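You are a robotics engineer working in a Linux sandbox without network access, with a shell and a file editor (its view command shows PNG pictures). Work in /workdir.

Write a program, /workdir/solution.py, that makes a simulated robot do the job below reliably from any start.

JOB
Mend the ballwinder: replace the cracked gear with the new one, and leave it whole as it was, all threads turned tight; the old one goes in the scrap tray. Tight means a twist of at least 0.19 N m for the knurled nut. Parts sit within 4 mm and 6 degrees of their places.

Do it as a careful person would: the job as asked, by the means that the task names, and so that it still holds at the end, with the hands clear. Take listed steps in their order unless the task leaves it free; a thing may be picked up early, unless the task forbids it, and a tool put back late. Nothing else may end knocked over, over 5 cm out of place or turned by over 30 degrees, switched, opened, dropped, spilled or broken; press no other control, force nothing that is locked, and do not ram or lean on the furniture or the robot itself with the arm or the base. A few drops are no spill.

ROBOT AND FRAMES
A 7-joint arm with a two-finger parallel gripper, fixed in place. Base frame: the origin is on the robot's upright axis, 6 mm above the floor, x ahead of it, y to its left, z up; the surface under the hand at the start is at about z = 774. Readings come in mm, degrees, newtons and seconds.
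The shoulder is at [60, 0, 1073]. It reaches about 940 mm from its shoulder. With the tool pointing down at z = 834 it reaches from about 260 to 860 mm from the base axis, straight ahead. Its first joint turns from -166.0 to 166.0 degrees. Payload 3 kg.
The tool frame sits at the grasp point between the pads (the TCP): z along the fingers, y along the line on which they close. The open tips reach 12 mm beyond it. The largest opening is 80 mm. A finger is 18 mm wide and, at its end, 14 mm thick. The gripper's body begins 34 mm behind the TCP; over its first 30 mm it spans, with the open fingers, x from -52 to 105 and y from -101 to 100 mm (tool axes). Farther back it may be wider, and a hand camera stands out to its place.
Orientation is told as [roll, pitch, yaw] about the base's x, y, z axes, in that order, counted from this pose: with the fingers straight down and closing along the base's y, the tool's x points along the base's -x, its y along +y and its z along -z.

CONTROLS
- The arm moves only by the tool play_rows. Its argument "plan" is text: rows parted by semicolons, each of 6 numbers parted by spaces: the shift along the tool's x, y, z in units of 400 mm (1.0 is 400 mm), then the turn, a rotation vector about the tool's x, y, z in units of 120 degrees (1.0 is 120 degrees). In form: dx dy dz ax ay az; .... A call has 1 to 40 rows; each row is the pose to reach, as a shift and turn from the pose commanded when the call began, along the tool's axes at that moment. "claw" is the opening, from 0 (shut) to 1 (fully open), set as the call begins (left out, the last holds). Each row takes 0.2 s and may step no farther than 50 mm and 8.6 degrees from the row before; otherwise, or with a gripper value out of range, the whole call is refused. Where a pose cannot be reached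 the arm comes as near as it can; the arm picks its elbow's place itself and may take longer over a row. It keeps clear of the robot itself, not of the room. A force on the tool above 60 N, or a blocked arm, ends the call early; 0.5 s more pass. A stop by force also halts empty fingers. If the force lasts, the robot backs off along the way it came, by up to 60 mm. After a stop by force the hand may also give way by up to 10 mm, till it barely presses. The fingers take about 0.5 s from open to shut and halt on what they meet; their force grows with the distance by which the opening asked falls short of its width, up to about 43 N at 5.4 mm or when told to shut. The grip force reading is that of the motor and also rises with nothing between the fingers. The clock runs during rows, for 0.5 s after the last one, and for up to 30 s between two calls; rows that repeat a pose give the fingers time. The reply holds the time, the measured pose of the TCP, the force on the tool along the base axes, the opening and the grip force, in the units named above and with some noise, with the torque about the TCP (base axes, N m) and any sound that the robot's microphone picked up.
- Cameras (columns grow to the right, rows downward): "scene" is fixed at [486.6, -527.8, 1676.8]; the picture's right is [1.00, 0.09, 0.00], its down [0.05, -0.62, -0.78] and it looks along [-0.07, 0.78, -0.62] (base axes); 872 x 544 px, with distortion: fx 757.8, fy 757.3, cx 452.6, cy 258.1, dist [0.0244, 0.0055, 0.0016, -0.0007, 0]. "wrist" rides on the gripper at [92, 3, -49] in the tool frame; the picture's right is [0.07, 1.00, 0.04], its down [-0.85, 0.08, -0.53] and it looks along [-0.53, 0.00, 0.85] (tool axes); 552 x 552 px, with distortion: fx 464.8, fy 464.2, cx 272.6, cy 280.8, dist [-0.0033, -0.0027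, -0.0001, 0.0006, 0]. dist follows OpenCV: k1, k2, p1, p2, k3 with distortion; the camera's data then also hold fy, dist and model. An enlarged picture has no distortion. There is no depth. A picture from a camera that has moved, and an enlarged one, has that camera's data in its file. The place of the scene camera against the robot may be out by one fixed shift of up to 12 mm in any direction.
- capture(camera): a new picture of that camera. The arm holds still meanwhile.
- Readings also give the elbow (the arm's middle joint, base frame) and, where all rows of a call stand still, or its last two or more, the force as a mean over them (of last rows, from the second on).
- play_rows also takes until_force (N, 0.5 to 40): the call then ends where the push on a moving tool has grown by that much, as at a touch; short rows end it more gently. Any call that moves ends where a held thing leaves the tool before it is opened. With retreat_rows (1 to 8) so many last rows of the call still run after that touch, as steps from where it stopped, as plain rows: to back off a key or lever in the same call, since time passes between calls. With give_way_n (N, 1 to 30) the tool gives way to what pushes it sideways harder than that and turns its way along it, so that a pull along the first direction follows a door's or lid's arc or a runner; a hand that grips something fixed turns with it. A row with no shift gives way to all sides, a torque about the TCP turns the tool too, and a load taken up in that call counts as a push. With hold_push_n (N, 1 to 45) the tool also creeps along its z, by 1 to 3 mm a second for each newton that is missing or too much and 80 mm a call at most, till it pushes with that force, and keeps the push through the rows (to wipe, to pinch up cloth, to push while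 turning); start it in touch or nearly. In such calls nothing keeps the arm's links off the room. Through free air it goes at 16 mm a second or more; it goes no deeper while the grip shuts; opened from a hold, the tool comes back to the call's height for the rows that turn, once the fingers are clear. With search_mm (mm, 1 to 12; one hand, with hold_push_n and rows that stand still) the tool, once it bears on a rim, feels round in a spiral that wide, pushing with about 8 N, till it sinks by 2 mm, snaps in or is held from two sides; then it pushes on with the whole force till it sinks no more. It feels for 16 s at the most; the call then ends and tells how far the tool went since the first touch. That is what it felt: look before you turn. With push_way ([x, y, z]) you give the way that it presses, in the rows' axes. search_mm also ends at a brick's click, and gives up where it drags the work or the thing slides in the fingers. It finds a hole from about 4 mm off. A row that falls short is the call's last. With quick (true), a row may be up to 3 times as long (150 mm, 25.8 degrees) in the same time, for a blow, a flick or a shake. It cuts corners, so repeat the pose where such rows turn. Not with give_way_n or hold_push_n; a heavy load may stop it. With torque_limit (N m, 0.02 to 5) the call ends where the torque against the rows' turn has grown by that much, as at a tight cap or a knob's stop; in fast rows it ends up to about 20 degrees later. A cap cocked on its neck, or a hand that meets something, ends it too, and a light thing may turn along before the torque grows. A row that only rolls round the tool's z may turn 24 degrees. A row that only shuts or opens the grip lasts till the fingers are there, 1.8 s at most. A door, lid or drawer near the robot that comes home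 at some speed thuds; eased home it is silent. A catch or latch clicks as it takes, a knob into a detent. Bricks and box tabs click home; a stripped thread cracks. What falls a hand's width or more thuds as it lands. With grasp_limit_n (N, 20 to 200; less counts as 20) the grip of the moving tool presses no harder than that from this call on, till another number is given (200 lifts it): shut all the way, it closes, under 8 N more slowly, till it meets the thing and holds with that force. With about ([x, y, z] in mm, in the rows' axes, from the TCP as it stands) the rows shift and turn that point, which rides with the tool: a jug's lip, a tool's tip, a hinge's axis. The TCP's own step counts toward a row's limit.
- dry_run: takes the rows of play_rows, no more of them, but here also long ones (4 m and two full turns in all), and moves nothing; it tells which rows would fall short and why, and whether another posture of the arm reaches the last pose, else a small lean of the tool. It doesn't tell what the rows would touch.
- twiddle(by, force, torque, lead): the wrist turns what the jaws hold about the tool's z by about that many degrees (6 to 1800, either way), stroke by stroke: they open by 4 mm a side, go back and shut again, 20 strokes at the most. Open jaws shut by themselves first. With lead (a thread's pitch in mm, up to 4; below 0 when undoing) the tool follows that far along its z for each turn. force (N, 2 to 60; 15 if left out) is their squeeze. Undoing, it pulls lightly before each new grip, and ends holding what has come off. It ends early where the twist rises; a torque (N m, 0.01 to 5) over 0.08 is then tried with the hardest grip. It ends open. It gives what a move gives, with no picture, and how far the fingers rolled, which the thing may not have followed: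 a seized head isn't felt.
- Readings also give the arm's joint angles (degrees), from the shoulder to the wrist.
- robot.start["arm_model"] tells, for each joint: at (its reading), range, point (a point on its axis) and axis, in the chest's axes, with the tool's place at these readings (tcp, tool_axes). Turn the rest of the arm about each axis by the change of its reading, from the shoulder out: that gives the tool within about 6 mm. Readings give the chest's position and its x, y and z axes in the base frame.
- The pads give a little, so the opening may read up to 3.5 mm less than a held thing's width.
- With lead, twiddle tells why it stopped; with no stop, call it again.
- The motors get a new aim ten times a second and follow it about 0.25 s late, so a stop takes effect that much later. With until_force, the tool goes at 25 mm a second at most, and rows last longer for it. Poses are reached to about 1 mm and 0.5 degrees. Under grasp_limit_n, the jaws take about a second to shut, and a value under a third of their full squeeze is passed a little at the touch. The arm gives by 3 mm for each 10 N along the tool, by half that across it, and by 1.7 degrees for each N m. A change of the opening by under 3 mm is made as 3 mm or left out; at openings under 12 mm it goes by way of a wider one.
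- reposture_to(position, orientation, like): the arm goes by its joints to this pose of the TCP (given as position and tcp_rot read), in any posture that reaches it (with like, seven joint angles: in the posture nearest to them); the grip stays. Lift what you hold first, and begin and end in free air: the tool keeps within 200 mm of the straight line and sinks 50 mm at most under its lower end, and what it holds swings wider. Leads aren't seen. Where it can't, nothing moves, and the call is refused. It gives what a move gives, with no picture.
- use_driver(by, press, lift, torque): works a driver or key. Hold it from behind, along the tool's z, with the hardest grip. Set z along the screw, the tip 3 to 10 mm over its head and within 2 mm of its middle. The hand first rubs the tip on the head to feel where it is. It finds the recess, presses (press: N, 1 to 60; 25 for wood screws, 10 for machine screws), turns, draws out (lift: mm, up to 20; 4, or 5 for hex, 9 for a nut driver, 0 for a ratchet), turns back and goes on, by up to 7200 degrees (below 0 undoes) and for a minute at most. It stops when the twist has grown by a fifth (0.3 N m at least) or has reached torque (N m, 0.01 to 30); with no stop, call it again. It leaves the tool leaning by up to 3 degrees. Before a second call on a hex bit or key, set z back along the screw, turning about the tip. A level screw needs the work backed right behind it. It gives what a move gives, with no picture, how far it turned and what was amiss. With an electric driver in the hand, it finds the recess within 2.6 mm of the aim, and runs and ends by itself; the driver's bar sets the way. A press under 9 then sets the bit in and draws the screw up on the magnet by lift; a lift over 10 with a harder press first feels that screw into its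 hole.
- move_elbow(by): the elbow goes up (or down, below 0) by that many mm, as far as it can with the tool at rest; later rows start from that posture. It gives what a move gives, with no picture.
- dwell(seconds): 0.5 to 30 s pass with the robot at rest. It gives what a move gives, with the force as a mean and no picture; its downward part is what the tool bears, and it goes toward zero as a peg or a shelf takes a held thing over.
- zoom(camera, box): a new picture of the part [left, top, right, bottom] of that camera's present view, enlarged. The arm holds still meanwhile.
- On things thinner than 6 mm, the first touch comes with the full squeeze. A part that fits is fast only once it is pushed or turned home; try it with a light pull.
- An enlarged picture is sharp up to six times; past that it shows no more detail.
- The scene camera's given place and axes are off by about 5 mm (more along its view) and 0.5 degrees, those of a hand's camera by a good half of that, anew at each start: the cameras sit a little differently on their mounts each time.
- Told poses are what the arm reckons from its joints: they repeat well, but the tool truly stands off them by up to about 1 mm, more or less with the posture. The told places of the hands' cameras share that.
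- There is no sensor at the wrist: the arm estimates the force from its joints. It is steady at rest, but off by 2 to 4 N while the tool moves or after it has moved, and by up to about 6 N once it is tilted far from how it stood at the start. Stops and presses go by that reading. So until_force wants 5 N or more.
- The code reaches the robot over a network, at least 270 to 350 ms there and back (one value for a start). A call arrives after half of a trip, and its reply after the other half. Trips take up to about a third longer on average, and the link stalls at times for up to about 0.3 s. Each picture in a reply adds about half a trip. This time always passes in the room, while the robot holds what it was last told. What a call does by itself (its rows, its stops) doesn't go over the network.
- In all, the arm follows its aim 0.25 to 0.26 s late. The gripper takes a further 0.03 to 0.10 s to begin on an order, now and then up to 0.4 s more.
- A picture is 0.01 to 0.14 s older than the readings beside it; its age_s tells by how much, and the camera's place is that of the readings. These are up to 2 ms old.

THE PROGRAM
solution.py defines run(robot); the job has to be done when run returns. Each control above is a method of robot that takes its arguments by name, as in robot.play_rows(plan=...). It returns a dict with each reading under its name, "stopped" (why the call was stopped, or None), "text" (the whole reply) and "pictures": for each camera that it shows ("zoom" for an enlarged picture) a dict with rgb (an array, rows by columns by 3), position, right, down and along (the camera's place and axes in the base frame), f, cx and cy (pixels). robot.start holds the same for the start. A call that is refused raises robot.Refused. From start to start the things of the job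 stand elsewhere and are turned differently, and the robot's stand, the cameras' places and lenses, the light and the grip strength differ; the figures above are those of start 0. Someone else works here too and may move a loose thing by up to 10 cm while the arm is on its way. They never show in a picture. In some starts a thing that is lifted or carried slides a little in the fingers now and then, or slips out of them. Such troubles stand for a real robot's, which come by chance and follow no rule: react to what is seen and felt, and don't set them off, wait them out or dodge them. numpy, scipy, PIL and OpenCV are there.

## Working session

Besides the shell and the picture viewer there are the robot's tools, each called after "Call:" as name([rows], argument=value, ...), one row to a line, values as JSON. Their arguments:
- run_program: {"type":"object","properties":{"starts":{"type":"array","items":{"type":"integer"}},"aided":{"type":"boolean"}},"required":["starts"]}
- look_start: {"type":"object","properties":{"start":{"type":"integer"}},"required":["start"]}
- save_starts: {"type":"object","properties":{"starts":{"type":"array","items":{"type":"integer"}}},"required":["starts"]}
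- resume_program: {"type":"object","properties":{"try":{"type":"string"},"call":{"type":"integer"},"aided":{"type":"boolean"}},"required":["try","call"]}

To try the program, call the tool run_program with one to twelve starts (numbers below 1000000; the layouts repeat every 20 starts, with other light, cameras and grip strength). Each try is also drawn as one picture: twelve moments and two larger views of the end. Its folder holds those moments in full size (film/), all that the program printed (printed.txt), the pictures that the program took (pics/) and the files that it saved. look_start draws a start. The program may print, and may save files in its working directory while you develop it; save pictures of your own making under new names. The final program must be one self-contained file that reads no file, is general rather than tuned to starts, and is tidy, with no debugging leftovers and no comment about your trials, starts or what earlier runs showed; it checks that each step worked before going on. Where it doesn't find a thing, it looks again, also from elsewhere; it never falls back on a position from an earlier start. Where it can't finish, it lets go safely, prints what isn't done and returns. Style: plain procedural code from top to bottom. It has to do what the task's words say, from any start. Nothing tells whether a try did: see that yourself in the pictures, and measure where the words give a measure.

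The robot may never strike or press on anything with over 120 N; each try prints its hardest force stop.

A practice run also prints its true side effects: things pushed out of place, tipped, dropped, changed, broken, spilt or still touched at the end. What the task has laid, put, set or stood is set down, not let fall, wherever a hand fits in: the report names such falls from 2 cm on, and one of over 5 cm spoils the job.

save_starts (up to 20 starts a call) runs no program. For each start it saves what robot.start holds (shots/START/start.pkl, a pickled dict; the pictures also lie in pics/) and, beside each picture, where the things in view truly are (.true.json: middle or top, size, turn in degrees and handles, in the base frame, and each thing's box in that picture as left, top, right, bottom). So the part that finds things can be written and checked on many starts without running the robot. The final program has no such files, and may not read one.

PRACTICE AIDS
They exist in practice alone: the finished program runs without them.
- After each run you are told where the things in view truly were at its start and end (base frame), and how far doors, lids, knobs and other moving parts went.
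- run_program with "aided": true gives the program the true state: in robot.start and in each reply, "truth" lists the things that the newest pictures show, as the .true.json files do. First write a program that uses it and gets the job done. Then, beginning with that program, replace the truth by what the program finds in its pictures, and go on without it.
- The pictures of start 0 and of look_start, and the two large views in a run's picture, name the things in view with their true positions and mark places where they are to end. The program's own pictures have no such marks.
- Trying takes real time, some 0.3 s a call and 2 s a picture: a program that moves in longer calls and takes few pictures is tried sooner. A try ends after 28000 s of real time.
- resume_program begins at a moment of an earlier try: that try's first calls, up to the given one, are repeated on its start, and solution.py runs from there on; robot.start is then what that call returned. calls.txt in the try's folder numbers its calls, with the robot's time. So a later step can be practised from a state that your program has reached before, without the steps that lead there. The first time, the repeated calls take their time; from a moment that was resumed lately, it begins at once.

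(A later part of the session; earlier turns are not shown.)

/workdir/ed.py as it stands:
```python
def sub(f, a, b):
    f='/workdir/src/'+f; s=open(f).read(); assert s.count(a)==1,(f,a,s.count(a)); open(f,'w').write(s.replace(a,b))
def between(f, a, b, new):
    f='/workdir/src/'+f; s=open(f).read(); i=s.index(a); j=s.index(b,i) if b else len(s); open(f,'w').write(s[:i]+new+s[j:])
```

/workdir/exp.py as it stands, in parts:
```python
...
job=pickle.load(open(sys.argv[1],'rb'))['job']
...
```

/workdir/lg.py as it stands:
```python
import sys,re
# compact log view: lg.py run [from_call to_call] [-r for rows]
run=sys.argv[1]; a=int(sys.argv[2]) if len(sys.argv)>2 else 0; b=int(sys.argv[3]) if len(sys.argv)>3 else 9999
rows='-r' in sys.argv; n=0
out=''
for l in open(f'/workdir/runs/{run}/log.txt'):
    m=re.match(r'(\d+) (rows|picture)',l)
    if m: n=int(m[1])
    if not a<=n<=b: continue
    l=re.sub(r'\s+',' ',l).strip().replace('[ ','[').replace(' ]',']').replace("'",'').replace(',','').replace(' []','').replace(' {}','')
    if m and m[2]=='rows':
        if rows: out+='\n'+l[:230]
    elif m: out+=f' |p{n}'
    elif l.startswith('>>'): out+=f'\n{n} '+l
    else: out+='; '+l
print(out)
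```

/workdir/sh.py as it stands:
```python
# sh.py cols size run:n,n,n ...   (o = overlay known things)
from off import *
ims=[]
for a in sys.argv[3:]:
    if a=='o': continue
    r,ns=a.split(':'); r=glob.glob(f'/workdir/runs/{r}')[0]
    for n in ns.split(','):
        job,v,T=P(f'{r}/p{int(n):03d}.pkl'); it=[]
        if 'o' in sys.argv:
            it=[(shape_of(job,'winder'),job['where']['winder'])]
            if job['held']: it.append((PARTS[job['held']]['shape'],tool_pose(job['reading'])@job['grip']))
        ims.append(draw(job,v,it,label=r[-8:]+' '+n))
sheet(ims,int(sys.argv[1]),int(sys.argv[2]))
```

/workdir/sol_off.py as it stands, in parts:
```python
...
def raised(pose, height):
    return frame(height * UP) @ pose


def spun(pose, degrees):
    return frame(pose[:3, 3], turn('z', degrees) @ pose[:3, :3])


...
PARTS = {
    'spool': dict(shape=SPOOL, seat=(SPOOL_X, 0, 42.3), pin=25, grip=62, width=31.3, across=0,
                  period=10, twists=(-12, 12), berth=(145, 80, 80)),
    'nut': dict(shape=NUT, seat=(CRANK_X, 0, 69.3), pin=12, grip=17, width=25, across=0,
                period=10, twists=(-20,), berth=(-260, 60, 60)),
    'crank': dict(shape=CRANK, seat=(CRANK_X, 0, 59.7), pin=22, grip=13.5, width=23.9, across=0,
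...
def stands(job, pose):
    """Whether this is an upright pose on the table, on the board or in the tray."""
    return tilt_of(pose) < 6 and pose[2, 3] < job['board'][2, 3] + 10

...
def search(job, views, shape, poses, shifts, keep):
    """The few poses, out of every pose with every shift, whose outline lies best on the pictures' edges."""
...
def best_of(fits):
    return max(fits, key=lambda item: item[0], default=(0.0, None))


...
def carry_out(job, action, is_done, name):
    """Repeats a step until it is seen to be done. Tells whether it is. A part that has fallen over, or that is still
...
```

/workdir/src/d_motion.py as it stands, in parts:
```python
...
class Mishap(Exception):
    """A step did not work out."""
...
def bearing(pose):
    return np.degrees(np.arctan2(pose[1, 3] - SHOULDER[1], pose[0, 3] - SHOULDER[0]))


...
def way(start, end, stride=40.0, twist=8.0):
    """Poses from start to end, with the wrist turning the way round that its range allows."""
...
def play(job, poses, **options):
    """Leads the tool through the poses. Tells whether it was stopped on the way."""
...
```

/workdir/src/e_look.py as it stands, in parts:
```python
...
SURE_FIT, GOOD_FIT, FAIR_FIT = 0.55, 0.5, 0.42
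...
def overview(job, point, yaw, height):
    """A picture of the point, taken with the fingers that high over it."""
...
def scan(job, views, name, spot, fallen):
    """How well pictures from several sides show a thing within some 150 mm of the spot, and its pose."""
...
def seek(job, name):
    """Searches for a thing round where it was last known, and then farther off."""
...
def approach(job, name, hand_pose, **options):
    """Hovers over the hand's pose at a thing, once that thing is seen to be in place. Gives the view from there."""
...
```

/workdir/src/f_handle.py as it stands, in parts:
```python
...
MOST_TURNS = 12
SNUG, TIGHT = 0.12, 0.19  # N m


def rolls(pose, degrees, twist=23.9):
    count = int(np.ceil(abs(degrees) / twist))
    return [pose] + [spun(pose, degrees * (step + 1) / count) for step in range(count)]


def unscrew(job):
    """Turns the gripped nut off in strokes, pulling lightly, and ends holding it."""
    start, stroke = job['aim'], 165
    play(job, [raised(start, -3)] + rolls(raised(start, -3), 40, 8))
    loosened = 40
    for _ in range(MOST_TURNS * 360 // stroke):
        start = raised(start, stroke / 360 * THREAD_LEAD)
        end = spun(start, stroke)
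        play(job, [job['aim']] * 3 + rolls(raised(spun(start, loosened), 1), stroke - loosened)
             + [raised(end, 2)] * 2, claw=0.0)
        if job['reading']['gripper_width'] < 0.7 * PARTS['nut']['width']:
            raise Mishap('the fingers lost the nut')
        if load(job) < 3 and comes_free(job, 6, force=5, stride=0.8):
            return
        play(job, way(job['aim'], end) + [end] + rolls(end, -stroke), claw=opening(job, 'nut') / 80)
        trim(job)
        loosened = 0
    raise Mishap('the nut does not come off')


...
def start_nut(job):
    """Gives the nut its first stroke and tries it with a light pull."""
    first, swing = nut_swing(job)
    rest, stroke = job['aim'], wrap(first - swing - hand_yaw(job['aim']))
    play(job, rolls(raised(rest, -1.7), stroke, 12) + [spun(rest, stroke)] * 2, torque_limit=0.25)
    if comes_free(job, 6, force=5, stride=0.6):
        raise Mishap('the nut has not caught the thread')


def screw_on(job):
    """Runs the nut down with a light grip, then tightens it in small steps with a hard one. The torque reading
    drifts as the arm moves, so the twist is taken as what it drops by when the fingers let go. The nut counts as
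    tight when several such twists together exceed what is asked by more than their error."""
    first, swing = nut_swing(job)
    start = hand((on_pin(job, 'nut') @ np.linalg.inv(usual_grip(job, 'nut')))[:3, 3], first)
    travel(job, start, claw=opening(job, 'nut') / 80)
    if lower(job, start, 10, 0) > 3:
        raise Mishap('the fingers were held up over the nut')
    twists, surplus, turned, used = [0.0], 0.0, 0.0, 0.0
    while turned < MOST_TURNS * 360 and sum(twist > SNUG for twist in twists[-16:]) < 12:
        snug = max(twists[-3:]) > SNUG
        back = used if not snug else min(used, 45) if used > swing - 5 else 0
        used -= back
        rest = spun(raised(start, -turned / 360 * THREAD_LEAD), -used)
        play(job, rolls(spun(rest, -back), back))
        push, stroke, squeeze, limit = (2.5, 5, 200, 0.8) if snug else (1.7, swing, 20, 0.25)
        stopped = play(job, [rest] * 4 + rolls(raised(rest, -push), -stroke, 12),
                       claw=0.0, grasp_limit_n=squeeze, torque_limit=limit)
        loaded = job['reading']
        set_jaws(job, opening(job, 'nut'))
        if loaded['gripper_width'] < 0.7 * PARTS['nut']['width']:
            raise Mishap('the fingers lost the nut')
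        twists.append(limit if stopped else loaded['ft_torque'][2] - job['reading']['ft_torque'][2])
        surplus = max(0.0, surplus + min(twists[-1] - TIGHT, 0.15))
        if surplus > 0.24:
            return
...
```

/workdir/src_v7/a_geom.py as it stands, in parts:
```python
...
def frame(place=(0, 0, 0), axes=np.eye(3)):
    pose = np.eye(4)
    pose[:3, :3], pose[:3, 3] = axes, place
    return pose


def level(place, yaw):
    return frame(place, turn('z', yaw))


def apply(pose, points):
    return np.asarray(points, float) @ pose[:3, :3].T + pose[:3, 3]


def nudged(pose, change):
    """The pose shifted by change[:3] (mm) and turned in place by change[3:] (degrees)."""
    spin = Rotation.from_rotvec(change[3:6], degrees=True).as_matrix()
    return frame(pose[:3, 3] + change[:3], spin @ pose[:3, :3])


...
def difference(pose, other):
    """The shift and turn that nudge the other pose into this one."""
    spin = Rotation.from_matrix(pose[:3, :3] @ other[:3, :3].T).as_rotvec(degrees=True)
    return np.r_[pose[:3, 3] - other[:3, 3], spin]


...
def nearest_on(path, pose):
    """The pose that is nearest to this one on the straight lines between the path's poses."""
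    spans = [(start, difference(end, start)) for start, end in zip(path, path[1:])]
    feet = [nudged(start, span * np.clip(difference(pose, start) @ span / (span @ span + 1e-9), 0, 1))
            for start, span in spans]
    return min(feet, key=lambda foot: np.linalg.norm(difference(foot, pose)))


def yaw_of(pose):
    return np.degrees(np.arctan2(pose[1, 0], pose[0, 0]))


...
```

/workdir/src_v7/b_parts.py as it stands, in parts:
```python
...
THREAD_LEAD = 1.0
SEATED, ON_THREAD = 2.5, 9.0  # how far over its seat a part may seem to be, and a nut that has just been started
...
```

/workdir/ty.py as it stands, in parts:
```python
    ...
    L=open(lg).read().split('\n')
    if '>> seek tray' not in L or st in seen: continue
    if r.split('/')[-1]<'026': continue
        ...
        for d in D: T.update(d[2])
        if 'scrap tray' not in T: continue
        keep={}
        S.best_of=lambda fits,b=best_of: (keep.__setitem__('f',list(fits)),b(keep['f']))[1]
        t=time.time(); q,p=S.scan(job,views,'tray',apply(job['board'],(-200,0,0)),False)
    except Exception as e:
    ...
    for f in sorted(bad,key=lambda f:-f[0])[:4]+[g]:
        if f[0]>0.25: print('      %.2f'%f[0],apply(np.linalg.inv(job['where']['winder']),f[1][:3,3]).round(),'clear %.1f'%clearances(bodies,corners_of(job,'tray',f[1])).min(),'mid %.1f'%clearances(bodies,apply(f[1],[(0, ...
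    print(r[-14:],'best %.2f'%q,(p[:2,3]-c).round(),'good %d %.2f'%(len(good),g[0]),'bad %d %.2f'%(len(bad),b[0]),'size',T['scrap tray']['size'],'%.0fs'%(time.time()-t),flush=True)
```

Call:
resume_program(try="050_start210", call=303, aided=true)

```text
start 210: the program ran to its end; ended at 774 s after 25 calls; force stops 0; side effects: the hand isn't clear of ww crank; picture: runs/051_start210/film.png
truly, at the start (base frame, mm): ballwinder base middle [580.0, 473.0, 853.0], turned -23.0 degrees; large gear middle [523.0, 498.0, 855.0], turned -23.0 degrees; new gear middle [671.0, 281.0, 823.0], turned -86.0 degrees; gear cover middle [569.0, 478.0, 859.0], turned -23.0 degrees; winding spool middle [614.0, 458.0, 896.0], turned -23.0 degrees; crank middle [502.0, 507.0, 891.0], turned 157.0 degrees; knurled nut middle [523.0, 497.0, 892.0], turned -23.0 degrees; scrap top [477.0, 629.0, 816.0], turned -1.0 degrees; small orange t-shirt middle [148.0, 651.0, 820.0], its own corners (two of the hem, then the upper outer ends) [[208.0, 599.0, 790.0], [151.0, 643.0, 790.0], [182.0, 756.0, 790.0], [134.0, 558.0, 790.0]], the middle of its top edge [104.0, 726.0, 794.0], 20% lying open; scrap tray middle [477.0, 629.0, 822.0], turned -1.0 degrees
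truly, at the end (base frame, mm): ballwinder base middle [561.0, 447.0, 853.0], turned -53.0 degrees; large gear middle [524.0, 497.0, 855.0], turned -53.0 degrees; gear cover middle [554.0, 458.0, 859.0], turned -53.0 degrees; winding spool middle [584.0, 417.0, 896.0], turned -52.0 degrees; crank middle [511.0, 515.0, 891.0], turned 126.0 degrees; knurled nut middle [524.0, 497.0, 892.0], turned 105.0 degrees; cracked gear middle [478.0, 629.0, 827.0], turned -1.0 degrees; scrap top [477.0, 630.0, 816.0], turned -1.0 degrees; purple project board middle [609.0, 447.0, 800.0], turned -42.0 degrees; scrap tray middle [477.0, 630.0, 822.0], turned -1.0 degrees; ballwinder leaflet middle [739.0, 749.0, 921.0], turned -44.0 degrees; iron heat dial middle [434.0, 853.0, 868.0], turned to 0.0 degrees (shut 0.0, open 270.0); iron middle [424.0, 842.0, 864.0], turned 46.0 degrees; tape measure middle [935.0, 384.0, 820.0], turned -102.0 degrees; starch bottle trigger middle [952.0, 601.0, 969.0], turned to -0.0 degrees (shut 0.0, open 20.0)
truly, parts that move: iron heat dial turns from 0 (shut) to 270 (open) degrees: 0 at the start, 0 to 0 on the way, 0 at the end; starch bottle trigger turns from 0 (shut) to 20 (open) degrees: -0 at the start, -0 to -0 on the way, -0 at the end; bobbin winder start key slides from 0 (shut) to 2 (open) mm: -0 at the start, -0 to -0 on the way, -0 at the end
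free t 738.8 z 900.4 yaw 25.3 F [-0.8, -0.6, 0.8] Tz 0.06 w 36.2 base -23.0 nut-base -106.0 
grip t 740.1 z 900.4 yaw 25.3 F [-0.8, -0.6, 0.9] Tz 0.09 w 25.0 base -23.0 nut-base -106.0 
push t 742.1 z 900.4 yaw 25.3 F [-4.4, -4.5, 13.3] Tz 0.09 w 25.0 base -23.0 nut-base -106.0 
turn t 743.6 z 900.3 yaw 15.6 F [-4.0, -3.9, 13.1] Tz 0.09 w 25.0 base -23.0 nut-base -116.0 
turn t 745.0 z 900.3 yaw 5.6 F [-3.2, -3.5, 13.0] Tz 0.03 w 25.0 base -23.0 nut-base -126.0 
turn t 746.5 z 900.3 yaw -4.7 F [-1.9, -3.4, 13.3] Tz -0.01 w 25.0 base -23.0 nut-base -136.0 
turn t 748.0 z 900.2 yaw -14.4 F [-1.9, -3.0, 11.7] Tz -0.01 w 25.0 base -23.0 nut-base -146.0 
turn t 749.4 z 900.2 yaw -24.4 F [-0.9, -3.5, 12.3] Tz 0.13 w 24.8 base -23.0 nut-base -156.0 
turn t 750.9 z 900.2 yaw -34.3 F [-1.0, -1.9, 12.5] Tz 0.23 w 24.8 base -23.0 nut-base -166.0 
turn t 752.4 z 900.2 yaw -44.2 F [1.3, 1.8, 9.7] Tz 0.17 w 24.8 base -23.0 nut-base -176.0 
turn t 753.8 z 900.1 yaw -53.8 F [0.9, -1.1, 13.3] Tz 0.41 w 24.8 base -23.0 nut-base 174.0 
turn t 755.3 z 900.1 yaw -63.7 F [2.7, -1.2, 10.2] Tz 0.57 w 24.8 base -24.0 nut-base 165.0 
open t 756.8 z 900.0 yaw -63.9 F [1.6, 0.2, -0.6] Tz 0.13 w 35.8 base -24.0 nut-base 165.0 
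back t 759.0 z 900.2 yaw 25.6 F [0.9, 0.7, 0.0] Tz 0.11 w 35.8 base -24.0 nut-base 165.0 
grip t 760.3 z 900.1 yaw 25.4 F [-1.4, -0.9, 2.1] Tz 0.1 w 25.0 base -24.0 nut-base 165.0 
push t 762.4 z 900.0 yaw 25.4 F [-1.5, -2.7, 10.7] Tz -0.15 w 25.0 base -24.0 nut-base 166.0 
turn t 763.7 z 899.9 yaw 21.2 F [-1.1, -2.5, 13.5] Tz 0.62 w 25.0 base -26.0 nut-base 162.0 
turn t 765.0 z 899.9 yaw 16.1 F [-0.3, 1.1, 9.2] Tz 0.68 w 24.8 base -29.0 nut-base 160.0 
turn t 766.3 z 899.9 yaw 11.0 F [1.0, 2.6, 9.5] Tz 0.32 w 24.8 base -33.0 nut-base 160.0 
turn t 767.5 z 900.1 yaw 6.0 F [2.6, 2.2, 8.0] Tz 0.42 w 24.8 base -38.0 nut-base 159.0 
turn t 768.8 z 900.0 yaw 1.0 F [-0.1, -2.9, 15.1] Tz 0.35 w 24.8 base -43.0 nut-base 159.0 
turn t 770.0 z 900.0 yaw -3.9 F [-0.8, -3.1, 15.0] Tz 0.35 w 24.8 base -48.0 nut-base 159.0 
turn t 771.3 z 900.0 yaw -9.0 F [2.0, 2.5, 8.0] Tz 0.32 w 24.8 base -52.0 nut-base 159.0 
up t 772.5 z 900.0 yaw -9.4 F [-2.0, -2.2, 6.4] Tz 0.1 w 24.8 base -53.0 nut-base 159.0 
open t 774.2 z 899.9 yaw -9.5 F [1.1, 0.5, -0.5] Tz 0.05 w 35.8 base -53.0 nut-base 158.0
```

```bash
cd /workdir && cat runs/050_*/log.txt | grep -o "stopped in row.*" | sed -E 's/[0-9.-]+/N/g' | sort | uniq -c | sort -rn | cut -c1-420 | head; python3 lg.py 050_start211 180 480 | cut -c1-900
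```

```text
    136 stopped in row N: the force on the tool changed by as much as was asked; the commanded pose now lies on the row's line, as far along as the tool got"]
     32 stopped in row N: the torque grew by the amount asked; the commanded pose is now the measured one']
 |p180; match 0.76 [-0.3 -0.5 -0.1 0.1]; match 0.77 [-0.3 -0.4 -0.1 0.1]; pose_on_pin new gear (0.8 0.3 array([-0.  0.2 0.4 -0.1 -0.1 0.]))
180 >> mount cover
180 >> take cover |p182; match 0.74 [-0.1 0.1 -0. 0.]; lower 0.0; !! the fingers did not close on the cover; feel False short by 0.0
188 >> locate cover |p190; match 0.11 [12.6 -8.9 -0.1 -4.6]
190 >> seek cover |p192 |p194 |p196 |p198; scan cover (False 0.88 (tilt 0 0 err array([0.4 -0.5 -0.8]))); scan cover (True 0.88 (tilt 0 0 err array([0.4 -0.5 -0.8]))) |p200; match 0.75 [0.2 0.2 0.2 -0.]
200 >> mount cover
200 >> take cover |p202; match 0.76 [-0.2 -0.3 0. 0.]; lower 0.0; feel False short by 0.0; load 1.0 |p208; match 0.61 [0.5 0.6 0.5 0.]
208 >> slip_on cover; lower -1.0; height_over -1.0; feel False short by 0.0
214 >> locate cover |p216; match 0.68 [0.8 0. -0.5 -0.3]; match 0.24 [-0.3 -0.1 -0. -0.4]; pose_on_pin cover (0.9 -0.1 array([0.  -0.1 -0.1 0.1 -0.  0.1]))
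216 >> mount spool
216 >> take spool |p218; match 0.8 [0.2 0. -0.3 0.7]; lower 0.0; feel False short by 0.0; load 1.2 |p224; match 0.63 [0. -0.2 -0.2 0.1]
224 >> slip_on spool; INHAND 225 [-0.3 -0.4 2.9] tilt 0 yaw -2; lower 2.8 |p226; height_over 2.8; INHAND 227 [-0.4 -0.4 2.9] tilt 0 yaw -2; INHAND 228 [-0.3 -0.6 2.9] tilt 0 yaw -2; lower 0.8; height_over 0.8; INHAND 229 [-0.3 -0.5 2.9] tilt 0 yaw -2; feel False short by 0.0
233 >> locate spool |p235; match 0.59 [0.1 0.3 0.2 0.1]; match 0.54 [0.1 0.4 0. -0.]; pose_on_pin spool (0.77 0.3 array([0.1 0.1 0.3 -0.  0.  0.]))
235 >> mount crank
235 >> take crank |p237; match 0.66 [0.2 -0.3 -0.4 0.1]; lower 0.0; INHAND 241 [0.2 -0.6 3.5] tilt 0 yaw -180; feel False short by 0.0; load -0.6; INHAND 242 [-0.6 -0.8 4.] tilt 0 yaw -180 |p243; match 0.61 [0.2 -1.2 0.1 -0.2]
243 >> slip_on crank; lower 9.5 |p245; height_over 9.5; lower 7.5 |p248; height_over 7.5; lower 5.5 |p251; height_over 5.5; lower 3.5 |p254; height_over 3.5; lower 1.5; height_over 1.5; feel False short by 0.0
261 >> locate crank |p263; match 0.7 [-0.2 0.6 -0.1 0.1]; match 0.65 [-0.2 0.6 -0.1 0.1]; pose_on_pin crank (0.21 6.3 array([0.8 0.5 6.8 -0.3 -2.2 -0.6])) |p265; match 0.65 [-0.2 -0.1 -0.2 -0.]; match 0.64 [-0.2 -0.1 -0.2 -0.]; pose_on_pin crank (0.12 -0.8 array([2.2 -0.2 2.4 0.2 -15.9 0.3])) |p267; match 0.72 [-0.3 0.6 0.1 0.]; match 0.73 [-0.3 0.6 0.1 -0.]; pose_on_pin crank (0.18 -0.8 array([1.1 -0.1 0.1 0.  -4.2 -0.3]))
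267 >> seek crank |p270 |p272 |p274 |p276; scan crank (False 0.23 (tilt 6 90 err array([16.9 34.4 7.7]))); scan crank (True 0.53 (tilt 91 90 err array([0.4 -0.5 0.7]))) |p279 |p281 |p283 |p285; scan crank (False 0.22 (tilt 4 90 err array([-154.5 -147.8 7.]))); scan crank (True 0.37 (tilt 71 90 err array([-63.3 -140.5 23.6]))) |p288 |p290 |p292 |p294; scan crank (False 0.11 (tilt 2 90 err array([-35.9 -232.3 6.6]))); scan crank (True 0.36 (tilt 77 90 err array([-57.3 -160.9 15.3]))) |p297 |p299 |p301 |p303; scan crank (False 0.23 (tilt 6 90 err array([-1.8 55.4 11.2]))); scan crank (True 0.53 (tilt 90 90 err array([0.3 -0.3 0.2]))) |p306 |p308 |p310 |p312; scan crank (False 0.2 (tilt 1 90 err array([27.6 41.1 10.5]))); scan crank (True 0.53 (tilt 91 90 err array([0.5 -0.3 0.7]))) |p315 |p317 |p319 |p321; scan crank (False 0.22 (tilt 5 90 err array([-76.5 -479.8 8.7]))); scan crank (True 0
333 >> locate crank |p335; match 0.57 [-0.1 -0.3 -0.5 -0.]; match 0.57 [-0.1 -0.3 -0.6 -0.]; pose_on_pin crank (0.16 0.1 array([-0.  -0.3 0.5 0.2 -1.8 1.7])) |p338; match 0.62 [0.5 -0.1 0. 0.]; match 0.63 [0.5 -0.1 0.1 0.1]; pose_on_pin crank (0.13 -0.6 array([2.1 -0.2 2.6 0.2 -16.2 0.9])) |p340; match 0.81 [-0.3 0.2 0.2 -0.1]; match 0.79 [-0.3 0.2 0.1 -0.]; pose_on_pin crank (0.16 -1.0 array([2.1 0.1 2.5 -0.  -17.7 -0.3]))
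340 >> seek crank |p343 |p345 |p347 |p349; scan crank (False 0.25 (tilt 8 90 err array([19.1 33.7 9.2]))); scan crank (True 0.53 (tilt 91 90 err array([0.3 -0.6 0.4]))) |p352 |p354 |p356 |p358; scan crank (False 0.24 (tilt 5 90 err array([-159.5 -148.  5.3]))); scan crank (True 0.36 (tilt 86 90 err array([-59.8 -151.4 24.5]))) |p361 |p363 |p365 |p367; scan crank (False 0.15 (tilt 3 90 err array([3.5 -242.4 8.8]))); scan crank (True 0.33 (tilt 78 90 err array([-53.4 -169.8 15.]))) |p370 |p372 |p374 |p376; scan crank (False 0.25 (tilt 4 90 err array([-1.5 56.1 10.5]))); scan crank (True 0.53 (tilt 90 90 err array([0.1 -0.4 -0.1]))) |p379 |p381 |p383 |p385; scan crank (False 0.23 (tilt 4 90 err array([2.3 14.6 9.1]))); scan crank (True 0.54 (tilt 91 90 err array([0.2 -0.2 0.3]))) |p388 |p390 |p392 |p394; scan crank (False 0.22 (tilt 3 90 err array([-75.5 -480.8 6.7]))); scan crank (True 0.3
406 >> locate crank |p408; match 0.58 [-0.2 -0.2 -0.3 -0.]; match 0.58 [-0.2 -0.3 -0.2 -0.]; pose_on_pin crank (0.16 1.2 array([0.3 0.1 1.7 -0.2 -2.4 1.3])) |p411; match 0.63 [0.6 0.2 0.1 0.]; match 0.62 [0.6 0.2 0. 0.]; pose_on_pin crank (0.1 0.1 array([-0.1 -0.  0.2 0.  -0.7 -0.6])) |p413; match 0.79 [-0.5 0.2 0.1 -0.]; match 0.75 [-0.6 0.2 0.1 -0.]; pose_on_pin crank (0.17 -0.9 array([2.1 0.1 2.6 0.1 -17.6 1.1]))
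413 >> seek crank |p416 |p418 |p420 |p422; scan crank (False 0.24 (tilt 2 90 err array([2.6 14.5 12.7]))); scan crank (True 0.55 (tilt 91 90 err array([0.3 -0.3 0.8])))
422 >> park crank
422 >> pick_up crank; dry 423 would fall short: row 10 11 12 13 14 (row 10: joint 2 7; dry 424 would fall short: row 10 11 12 13 14 (row 10: joint 2 7; dry 425 would fall short: row 10 11 12 13 14 (row 10: joint 2 7; dry 426 would fall short: row 10 11 12 13 14 (row 10: joint 2 7; dry 427 would fall short: row 10 11 12 13 14 (row 10: joint 2 7; dry 428 would fall short: row 10 11 12 13 14 (row 10: joint 2 7; dry 429 would fall short: row 10 11 12 13 14 (row 10: joint 7 at; lower 0.0; feel False short by 0.0; load -0.2; dry 435 would fall short: row 5 6 (row 5: the arm would meet the ro |p438; lower 2.5; height_over 2.5; feel False short by 0.0
443 >> locate crank
443 >> seek crank |p446 |p448 |p450 |p452; scan crank (False 0.74 (tilt 0 0 err array([0.6 0.3 -0.4]))); scan crank (True 0.75 (tilt 0 0 err array([0.6 0.3 -0.4])))
452 >> mount crank
452 >> take crank |p454; match 0.7 [-0.3 0.4 0.1 -0.1]; lower 0.0; feel False short by 0.0; load 1.8 |p460; match 0.63 [0.4 -0.8 0.2 0.]
460 >> slip_on crank; lower 1.6; height_over 1.6; feel False short by 0.0
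466 >> locate crank |p468; match 0.69 [0.2 0.2 -0.1 -0.]; match 0.62 [0.1 0.2 -0.1 -0.]; pose_on_pin crank (0.7 -1.3 array([0.6 -0.2 0.4 1.2 -8.4 0.7]))
468 >> mount nut
468 >> take nut |p470; match 0.78 [-0.1 -0.2 0.1 -0.4]; lower 0.0; feel False short by 0.0; load 1.8 |p476; match 0.61 [0. 0.2 -0. -0.]
476 >> slip_on nut; lower 13.0 |p478; height_over 13.0; lower 11.0
```

```bash
cd /workdir && python3 lg.py 050_start211 470 560 | cut -c1-700; python3 lg.py 050_start211 236 262 -r | cut -c1-200; python3 sh.py 4 390 050_start211:237,243,245,251,254,263,270,274
```

```text
 |p470; match 0.78 [-0.1 -0.2 0.1 -0.4]; lower 0.0; feel False short by 0.0; load 1.8 |p476; match 0.61 [0. 0.2 -0. -0.]
476 >> slip_on nut; lower 13.0 |p478; height_over 13.0; lower 11.0 |p481; height_over 11.0; feel False short by 0.0; lower 12.9 |p484; height_over 12.9; lower 10.9 |p487; height_over 10.9; feel False short by 0.0; lower 12.9 |p490; height_over 12.9; lower 10.9 |p493; height_over 10.9; feel False short by 0.0; lower 13.2 |p496; height_over 13.2; lower 11.2 |p499; height_over 11.2; feel False short by 0.0; lower 6.9; height_over 6.9
501 >> start_nut; feel True short by -6.0; feel True short by -6.0; feel False short by 0.0
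509 >> locate nut |p511; match 0.45 [-0.4 -0.5 -0.1 0.2]; match 0.48 [-0.4 -0.5 -0.1 0.2]; pose_on_pin nut (0.7 6.0 array([-0.7 -0.8 6.1 0.4 -0.1 -0.]))
511 >> screw_on; lower 0.0

236 rows 9 {claw: 1.0} t 557.9 [386.0 -27.2 957.4] [0.2 -0.1 -59.0] F [-2.3 0.0 -1.4] Tz 0.12 w 79.6 |p237; match 0.66 [0.2 -0.3 -0.4 0.1]
238 rows 1 {claw: 0.5 grasp_limit_n: 200.0} t 559.8 [386.1 -27.2 957.7] [0.1 0.0 -58.7] F [-1.7 1.9 -1.5] Tz 0.12 w 40.5 [mean force: [-1.64 1.89 -1.66]]
239 rows 37 {until_force: 8.0} t 568.0 [386.8 -27.3 797.5] [0.1 0.0 -58.6] F [-3.2 2.3 1.6] Tz 0.08 w 40.5; lower 0.0
240 rows 1 {claw: 0.0 grasp_limit_n: 200.0} t 569.2 [386.9 -27.5 797.7] [0.1 0.0 -58.2] F [-2.7 2.1 1.1] Tz 0.24 w 23.9 [mean force: [-2.76 1.94 1.24]]
241 rows 5 {until_force: 8.0} t 571.1 [386.7 -27.3 812.9] [0.1 0.0 -58.2] F [-1.5 1.8 -1.1] Tz 0.1 w 23.9; INHAND 241 [0.2 -0.6 3.5] tilt 0 yaw -180; feel False short by 0.0; load -0.6
242 rows 20 t 576.0 [554.7 -88.1 959.5] [0.1 -0.1 -66.4] F [-1.3 -0.5 -0.4] Tz 0.26 w 23.9; INHAND 242 [-0.6 -0.8 4.] tilt 0 yaw -180 |p243; match 0.61 [0.2 -1.2 0.1 -0.2]
243 >> slip_on crank
244 rows 30 {until_force: 8.0} t 582.4 [555.2 -89.5 891.3] [0.1 -0.2 -65.9] F [-1.1 -0.5 1.0] Tz 0.25 w 23.9 ["stopped in row 24: the force on the tool changed by as much as was asked; the commanded p
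246 rows 4 t 584.7 [554.8 -89.7 891.3] [0.1 -0.4 -72.0] F [-0.2 1.1 4.5] Tz 0.19 w 23.9
247 rows 11 {until_force: 8.0} t 586.7 [555.2 -89.9 891.3] [0.0 -0.4 -72.0] F [-0.6 2.5 1.7] Tz 0.06 w 23.9 ["stopped in row 6: the force on the tool changed by as much as was asked; the commanded pos
249 rows 7 t 589.7 [555.3 -89.8 891.3] [0.1 -0.6 -59.8] F [-1.4 1.3 4.3] Tz 0.2 w 23.9
250 rows 10 {until_force: 8.0} t 591.6 [555.3 -89.7 891.3] [0.0 -0.6 -59.9] F [-3.3 1.3 3.2] Tz 0.15 w 23.9 ["stopped in row 6: the force on the tool changed by as much as was asked; the commanded pos
252 rows 11 t 595.5 [555.3 -90.2 891.4] [0.1 -0.3 -81.0] F [-2.1 3.1 3.3] Tz 0.23 w 23.9
253 rows 9 {until_force: 8.0} t 597.4 [555.7 -90.6 891.4] [0.1 -0.3 -81.0] F [-0.1 2.2 -1.3] Tz 0.23 w 23.9 ["stopped in row 5: the force on the tool changed by as much as was asked; the commanded pos
255 rows 16 t 602.2 [555.7 -89.9 891.4] [0.3 -0.4 -50.9] F [-3.2 2.0 4.9] Tz 0.04 w 23.9
256 rows 8 {until_force: 8.0} t 604.1 [555.7 -89.6 891.5] [0.2 -0.4 -51.0] F [-3.4 1.4 -0.3] Tz 0.29 w 23.9 ["stopped in row 6: the force on the tool changed by as much as was asked; the commanded pos
257 rows 4 t 605.7 [555.1 -90.2 891.3] [-0.2 -0.4 -66.3] F [-1.1 1.4 -1.1] Tz 0.09 w 23.9
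258 rows 1 {claw: 0.45 grasp_limit_n: 200.0} t 607.0 [555.1 -90.3 891.3] [-0.2 -0.4 -66.7] F [-0.7 1.5 0.4] Tz 0.08 w 36.1 [mean force: [-0.67 1.51 -0.08]]
259 rows 1 {claw: 1.0 grasp_limit_n: 200.0} t 608.7 [555.1 -90.3 891.3] [-0.2 -0.4 -66.7] F [-0.6 1.4 0.1] Tz 0.1 w 80.0 [mean force: [-0.61 1.49 0.25]]
260 rows 6 {until_force: 8.0} t 610.8 [555.0 -90.3 921.2] [-0.2 -0.4 -66.7] F [-2.0 1.6 -2.8] Tz 0.0 w 80.0; feel False short by 0.0
261 rows 2 t 612.0 [555.2 -90.2 965.2] [-0.2 -0.4 -66.7] F [-0.7 0.0 -1.1] Tz 0.1 w 80.0
261 >> locate crank
262 rows 1 {claw: 1.0} t 613.0 [555.2 -90.2 963.2] [0.0 0.0 -66.7] F [-2.3 -0.2 0.0] Tz 0.17 w 80.0
```

View /workdir/v/a.png

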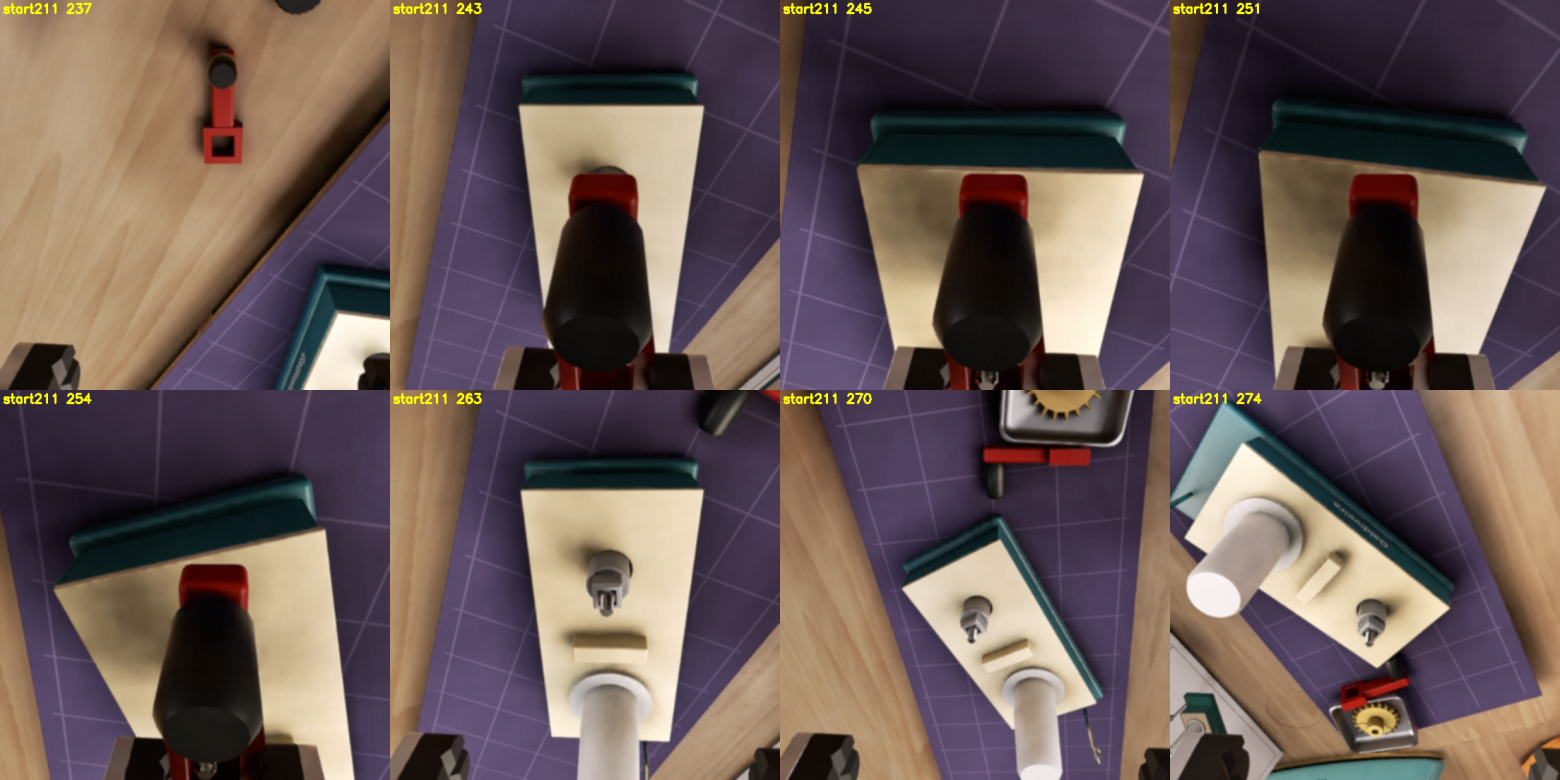

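```bash
cd /workdir
python3 - <<'E'
import glob,re,collections
D=collections.defaultdict(list)
for f in sorted(glob.glob('/workdir/runs/*/log.txt')):
    r=f.split('/')[-2]
    if r<'026': continue
    s=open(f).read()
    for m in re.finditer(r'>> slip_on ([a-z ]+)\n(.*?)(?=\n>>|\Z)',s,re.S):
        h=[float(x) for x in re.findall(r'height_over (\S+)',m[2])]
        inh=re.findall(r'INHAND \d+ (\[.*?\])',m[2])
        D[m[1]].append((r,h,inh[-1:] ))
for k,v in D.items():
    print(k,len(v),'single:',sorted(h[0] for r,h,i in v if len(h)==1))
    for r,h,i in v:
        if len(h)!=1 or i: print('    ',r,h,i)
E
```

```text
new gear 33 single: [-1.1, -0.9, -0.8, -0.7, -0.7, -0.5, -0.4, -0.4, -0.3, -0.1, -0.1, -0.1, 0.0, 0.1, 0.1, 0.2, 0.3, 0.4, 0.5, 0.6, 0.7, 0.7, 0.8, 0.8, 0.9, 0.9, 0.9, 1.0, 1.0, 1.1, 1.1, 1.4]
     046_start24 [0.9] ['[-0.2 -0.2  2.2]']
     046_start33 [1.1] ['[ 1.3 -0.   1.8]']
     050_start211 [16.7, -0.0] []
cover 31 single: [-6.0, -1.9, -1.8, -1.5, -1.5, -1.2, -1.2, -1.2, -1.0, -1.0, -0.8, -0.8, -0.8, -0.7, -0.7, -0.6, -0.5, -0.5, -0.5, -0.4, -0.3, -0.3, -0.2, -0.1, -0.1, -0.0, -0.0, 0.2, 0.6, 0.7, 0.9]
spool 31 single: [-0.6, -0.1, -0.1, -0.1, 0.1, 0.2, 0.2, 0.3, 0.4, 0.4, 0.4, 0.4, 0.5, 0.5, 0.6, 0.6, 0.8, 1.0, 1.0, 1.5, 1.6, 1.8, 2.3]
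     026_start3 [8.4, 8.3, 7.6, 5.0, 4.7, 3.4, 3.0, -0.5] ['[-0.6 -0.9  3. ]']
     031_start12 [22.5, 1.0] ['[0.  0.7 2.7]']
     035_start19 [18.8, 0.5] []
     036_start20 [21.0, 8.1, 0.2] []
     046_start24 [1.6] ['[-1.2  0.   2.7]']
     047_start35 [2.3] ['[-0.2  0.9  2.6]']
     047_start38 [17.8, 1.2] []
     050_start206 [13.8, 11.8, 9.8, 12.8, 10.8, 7.6, 10.6, 8.6, 6.6, 0.4] ['[-1.4  0.3  1.9]']
     050_start210 [13.5, 11.5, 0.1] []
     050_start211 [2.8, 0.8] ['[-0.3 -0.5  2.9]']
crank 31 single: [-1.1, -0.8, -0.5, -0.4, -0.1, -0.1, 0.0, 0.1, 0.2, 0.2, 0.2, 0.3, 0.4, 0.4, 0.5, 0.5, 0.6, 0.8, 0.8, 1.0, 1.0, 1.4, 1.6, 1.6]
     026_start10 [1.0] ['[-1.2 -0.5  2.1]']
     026_start3 [9.6, 9.5, 0.2] ['[-1.6 -0.   1.9]']
     031_start13 [11.6, 11.6, 11.7, 11.6, 11.6, 11.4, 11.6, 11.6, 11.5, 11.6, 11.5, 11.4, 11.5, 11.7, 11.5, 11.5, 11.3, 11.8, 11.5, 11.5, 11.6, 10.3, 10.7, 10.8, 10.3, 10.4, 1.9] ['[-1.8 -0.   3.3]']
     034_start15 [10.4, 8.4, 1.1] []
     036_start31 [8.8, 6.8, 0.1] []
     046_start24 [0.8] ['[-0.6 -0.3  2.1]']
     046_start33 [8.7, 6.7, 0.3] []
     047_start30 [9.3, 7.3, 5.3, 3.3, 1.3] []
     050_start205 [1.0] ['[-1.4 -0.5  1.9]']
     050_start208 [1.4] ['[-0.8 -0.4  2.1]']
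     050_start211 [9.5, 7.5, 5.5, 3.5, 1.5] []
nut 29 single: [4.2, 4.5, 4.5, 4.9, 4.9, 5.0, 5.6, 5.6, 5.7, 5.7, 5.8, 6.0, 6.6, 6.7]
     026_start3 [10.2, 4.7] ['[0.1 0.1 2.3]']
     026_start6 [11.6, 4.7] []
     026_start8 [13.0, 6.4] ['[-0.6  0.5  2.1]']
     031_start13 [11.2, 6.5] []
     036_start25 [10.1, 4.6] []
     036_start27 [11.6, 6.4] []
     036_start31 [12.0, 10.0, 11.7, 9.7, 11.9, 9.9, 11.4, 5.7] []
     046_start20 [12.3, 6.7] []
     047_start30 [12.7, 5.3] []
     050_start204 [12.3, 6.0] []
     050_start205 [12.4, 6.5] ['[-1.5 -0.4  2.5]']
     050_start206 [11.7, 5.2] []
     050_start207 [12.2, 6.5] []
     050_start209 [12.2, 6.7] []
     050_start211 [13.0, 11.0, 12.9, 10.9, 12.9, 10.9, 13.2, 11.2, 6.9] []
```

```bash
cd /workdir && python3 - <<'E'
import glob,re,collections,numpy as np
D=collections.defaultdict(list)
for f in sorted(glob.glob('/workdir/runs/*/log.txt')):
    r=f.split('/')[-2]
    if r<'031': continue
    for m in re.finditer(r'scan ([a-z ]+) \((True|False), ([-\d.]+), (.*)',open(f).read()):
        e=re.search(r'array\((\[.*?\])',m[4]); ok='?' if not e else np.linalg.norm(eval(e[1]))<6
        D[m[1],ok].append(float(m[3]))
for k in sorted(D,key=str): v=sorted(D[k]); print(k,len(v),v[:10] if k[1] else v[-10:])
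E
```

```text
('cover', np.True_) 20 [0.77, 0.77, 0.85, 0.85, 0.85, 0.85, 0.86, 0.86, 0.87, 0.87]
('crank', np.False_) 33 [0.29, 0.32, 0.33, 0.33, 0.33, 0.33, 0.36, 0.36, 0.36, 0.37]
('crank', np.True_) 38 [0.53, 0.53, 0.53, 0.53, 0.53, 0.54, 0.55, 0.55, 0.55, 0.64]
('new gear', np.False_) 3 [0.03, 0.05, 0.75]
('new gear', np.True_) 119 [0.57, 0.57, 0.58, 0.58, 0.59, 0.59, 0.59, 0.59, 0.6, 0.6]
('nut', np.False_) 51 [0.4, 0.4, 0.41, 0.43, 0.43, 0.45, 0.45, 0.45, 0.47, 0.51]
('nut', np.True_) 26 [0.53, 0.55, 0.55, 0.55, 0.55, 0.56, 0.56, 0.56, 0.56, 0.57]
('old gear', np.False_) 2 [0.17, 0.22]
('old gear', np.True_) 9 [0.61, 0.7, 0.71, 0.72, 0.74, 0.74, 0.74, 0.74, 0.74]
('spool', np.False_) 165 [0.26, 0.26, 0.26, 0.26, 0.26, 0.26, 0.26, 0.26, 0.26, 0.27]
('spool', np.True_) 11 [0.75, 0.76, 0.78, 0.79, 0.79, 0.8, 0.8, 0.8, 0.81, 0.81]
('tray', np.False_) 4 [0.5, 0.54, 0.63, 0.78]
('tray', np.True_) 54 [0.65, 0.69, 0.72, 0.72, 0.73, 0.74, 0.75, 0.75, 0.76, 0.76]
('winder', '?') 88 [0.16, 0.17, 0.17, 0.19, 0.19, 0.19, 0.2, 0.21, 0.22, 0.23]
```

```bash
cd /workdir; grep -H "scan new gear (.*0.75" runs/0[345]*/log.txt | grep -E "[0-9]{2}\.[0-9 ] ?[],]" | cut -c1-160; grep -h "scan winder" runs/0[234]*/log.txt | cut -c1-60 | sort | uniq -c | tail -12; grep -n "SEATED\|ON_THREAD\|SURE_FIT" src/[a-g]*.py | cut -c1-170
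```

```text
runs/031_start14/log.txt:   scan new gear (True, 0.75, ('tilt', 147, 0, 'err', array([-122.9,  143.1,   16.5])))
      2    scan winder (False, 0.46, '')
      1    scan winder (False, 0.62, '')
      1    scan winder (False, 0.64, '')
src/b_parts.py:11:SEATED, ON_THREAD = 2.5, 9.0  # how far over its seat a part may seem to be, and a nut that has just been started
src/e_look.py:5:SURE_FIT, GOOD_FIT, FAIR_FIT = 0.55, 0.5, 0.42
src/e_look.py:237:        if quality > (SURE_FIT if name in PARTS else FAIR_FIT):
src/e_look.py:282:            if quality > SURE_FIT:
src/e_look.py:283:                job['fitted'][name], job['astray'] = rise if rise > SEATED else 0.0, None
src/f_handle.py:201:    facts, home = PARTS[name], ON_THREAD if name == 'nut' else SEATED
src/f_handle.py:241:    if job['tight'] or job['fitted'].get(name, np.inf) > ON_THREAD:
src/f_handle.py:244:    if job['fitted'].get(name, np.inf) > ON_THREAD:
```

```bash
cd /workdir && cp -r src src_v8 && python3 - <<'E'
from ed import *
between('a_geom.py','def nearest_on(path, pose):','def yaw_of(pose):','''def nearest_on(path, pose):
    """The pose that is nearest to this one on the straight lines that lead up to the path's poses."""
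    spans = [(start, difference(end, start)) for start, end in zip(path, path[1:])]
    feet = [nudged(start, span * min(1, difference(pose, start) @ span / (span @ span + 1e-9)))
            for start, span in spans]
    return min(feet, key=lambda foot: np.linalg.norm(difference(foot, pose)))


''')
between('e_look.py','def seek(job, name):','def approach(job','''def seek(job, name):
    """Searches for a thing round where it was last known and, unless it is plain to see there, farther off."""
    last, found = job['where'][name], []
    for x, y in ((0, 0), (0, -130), (200, -40), (-200, -40), (0, 100), (400, -40), (-400, -40)):
        spot = apply(np.linalg.inv(job['board']), last[:3, 3]) + (x, y, 0)
        spot = apply(job['board'], np.clip(spot, (-330, -200, 0), (330, 60, 0)))
        views = [overview(job, spot, bearing(frame(spot)) + yaw, 220) for yaw in (-85, -5, 75, 155)]
        found += [scan(job, views, name, spot, fallen) for fallen in {False, name in PARTS}]
        quality, pose = best_of(found)
        if quality > (FAIR_FIT if name == 'winder' else SURE_FIT):
            break
    if quality < FAIR_FIT:
        raise Mishap(f'the {name} was not found')
    job['where'][name] = level(pose[:3, 3], yaw_of(pose)) if name in PARTS and stands(job, pose) else pose


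''')
E
sed -e "s/seek tray/seek new gear/g; s/'scrap tray'/'new gear'/g; s/'tray'/'new gear'/g; s/(-200,0,0)),False/(200,0,0)),True/; s/,TRAY,/,GEAR_BLANK,/; s/f\[0\]>0.25/f[0]>0.35 and f is not g/" ty.py > ty2.py; timeout 570 python3 ty2.py 14 204 205 206 207 208 209 210 211 2>&1 | tail -40
```

```text
s/050_start210 best 0.69 [-0. -1.] good 21 0.69 bad 1 0.07 size [53.0, 53.0, 22.0] 24s
s/050_start209 best 0.70 [1. 0.] good 19 0.70 bad 0 0.00 size [53.0, 53.0, 22.0] 24s
s/050_start208 best 0.72 [1. 0.] good 23 0.72 bad 0 0.00 size [52.0, 52.0, 21.0] 24s
s/050_start207 best 0.66 [-0. -0.] good 27 0.66 bad 0 0.00 size [52.0, 52.0, 21.0] 25s
s/050_start206 best 0.72 [-0. -0.] good 17 0.72 bad 0 0.00 size [50.0, 50.0, 21.0] 25s
s/050_start205 best 0.69 [0. 1.] good 17 0.69 bad 0 0.00 size [50.0, 50.0, 21.0] 26s
s/050_start204 best 0.72 [-0. -0.] good 23 0.72 bad 3 0.10 size [53.0, 53.0, 22.0] 25s
ns/031_start14 best 0.67 [ 0. -1.] good 11 0.67 bad 5 0.01 size [51.0, 51.0, 21.0] 21s
```

```bash
cd /workdir && python3 - <<'E'
from ed import *
sub('f_handle.py',"""SNUG, TIGHT = 0.12, 0.19  # N m
""","""SNUG, TIGHT = 0.12, 0.19  # N m
LIGHT_PUSH, FIRM_PUSH = 1.7, 9.0  # mm by which the arm is made to give; the firm push keeps the winder from sliding
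""")
sub('f_handle.py','''def unscrew(job):''','''def pressed_turn(pose, push, degrees):
    pressed = raised(pose, -push)
    return way(pose, pressed, 3) + rolls(pressed, degrees, 10)


def unscrew(job):''')
sub('f_handle.py',"""    start, stroke = job['aim'], 165
    play(job, [raised(start, -3)] + rolls(raised(start, -3), 40, 8))
    loosened = 40
""","""    start, loosened, stroke = job['aim'], 50, 165
    play(job, pressed_turn(start, FIRM_PUSH, loosened) + [spun(start, loosened)])
""")
sub('f_handle.py','''"""Turns the gripped nut off in strokes, pulling lightly, and ends holding it."""''','''"""Loosens the gripped nut, turns it off in strokes, pulling lightly, and ends holding it."""''')
sub('f_handle.py',"rolls(raised(rest, -1.7), stroke, 12) +","pressed_turn(rest, LIGHT_PUSH, stroke) +")
sub('f_handle.py','''"""Runs the nut down with a light grip, then tightens it in small steps with a hard one. The torque reading
    drifts as the arm moves, so the twist is taken as what it drops by when the fingers let go. The nut counts as
    tight when several such twists together exceed what is asked by more than their error."""''','''"""Runs the nut down, lightly at first and pressing firmly near its seat, then tightens it in small steps. The
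    torque reading drifts as the arm moves, so the twist is taken as what it drops by when the fingers let go. The
    nut counts as tight when several such twists together exceed what is asked by more than their error."""''')
sub('f_handle.py',"""        push, stroke, squeeze, limit = (2.5, 5, 200, 0.8) if snug else (1.7, swing, 20, 0.25)
        stopped = play(job, [rest] * 4 + rolls(raised(rest, -push), -stroke, 12),
""","""        near = snug or job['fitted']['nut'] - turned / 360 * THREAD_LEAD < 3.5
        push, squeeze = (FIRM_PUSH, 200) if near else (LIGHT_PUSH, 20)
        stroke, limit = (5, 0.8) if snug else (swing, 0.25)
        stopped = play(job, [rest] * 4 + pressed_turn(rest, push, -stroke),
""")
sub('f_handle.py',"facts, home = PARTS[name], ON_THREAD if name == 'nut' else SEATED","facts, home = PARTS[name], STARTED if name in ('nut', 'spool') else SEATED")
s=open('src/f_handle.py').read().replace('ON_THREAD','STARTED'); open('src/f_handle.py','w').write(s)
sub('b_parts.py',"SEATED, ON_THREAD = 2.5, 9.0  # how far over its seat a part may seem to be, and a nut that has just been started","SEATED, STARTED = 2.5, 9.0  # how far over its seat a part may seem to be, and a nut or spool that is well on its way")
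E
python3 exp.py runs/050_start210/p243.pkl <<'E'
job['fitted']['nut'] = 5.5; job['astray'] = None
print(carry_out(job, fasten, is_seated, 'nut'))
E
```

```text
(no output)
```

Call:
resume_program(try="050_start210", call=243, aided=true)

```text
start 210: the program ran to its end; ended at 793 s after 84 calls; force stops 0; side effects: none; picture: runs/052_start210/film.png
truly, at the start (base frame, mm): ballwinder base middle [580.0, 473.0, 853.0], turned -23.0 degrees; large gear middle [523.0, 498.0, 855.0], turned -23.0 degrees; new gear middle [671.0, 281.0, 823.0], turned -86.0 degrees; gear cover middle [569.0, 478.0, 859.0], turned -23.0 degrees; winding spool middle [614.0, 458.0, 896.0], turned -23.0 degrees; crank middle [502.0, 507.0, 891.0], turned 157.0 degrees; knurled nut middle [523.0, 497.0, 892.0], turned -23.0 degrees; scrap top [477.0, 629.0, 816.0], turned -1.0 degrees; small orange t-shirt middle [148.0, 651.0, 820.0], its own corners (two of the hem, then the upper outer ends) [[208.0, 599.0, 790.0], [151.0, 643.0, 790.0], [182.0, 756.0, 790.0], [134.0, 558.0, 790.0]], the middle of its top edge [104.0, 726.0, 794.0], 20% lying open; scrap tray middle [477.0, 629.0, 822.0], turned -1.0 degrees
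truly, at the end (base frame, mm): ballwinder base middle [581.0, 473.0, 853.0], turned -25.0 degrees; large gear middle [525.0, 499.0, 855.0], turned -26.0 degrees; gear cover middle [570.0, 479.0, 859.0], turned -24.0 degrees; winding spool middle [615.0, 457.0, 896.0], turned -24.0 degrees; crank middle [504.0, 508.0, 891.0], turned 154.0 degrees; knurled nut middle [524.0, 499.0, 892.0], turned 139.0 degrees; cracked gear middle [478.0, 630.0, 827.0], turned -1.0 degrees; scrap top [477.0, 630.0, 816.0], turned -1.0 degrees; purple project board middle [609.0, 447.0, 800.0], turned -42.0 degrees; scrap tray middle [477.0, 630.0, 822.0], turned -1.0 degrees; ballwinder leaflet middle [739.0, 749.0, 921.0], turned -44.0 degrees; iron heat dial middle [434.0, 853.0, 868.0], turned to 0.0 degrees (shut 0.0, open 270.0); iron middle [424.0, 842.0, 864.0], turned 46.0 degrees; starch bottle trigger middle [952.0, 601.0, 969.0], turned to -0.0 degrees (shut 0.0, open 20.0)
truly, parts that move: iron heat dial turns from 0 (shut) to 270 (open) degrees: 0 at the start, 0 to 0 on the way, 0 at the end; starch bottle trigger turns from 0 (shut) to 20 (open) degrees: -0 at the start, -0 to -0 on the way, -0 at the end; bobbin winder start key slides from 0 (shut) to 2 (open) mm: -0 at the start, -0 to -0 on the way, -0 at the end
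True
```

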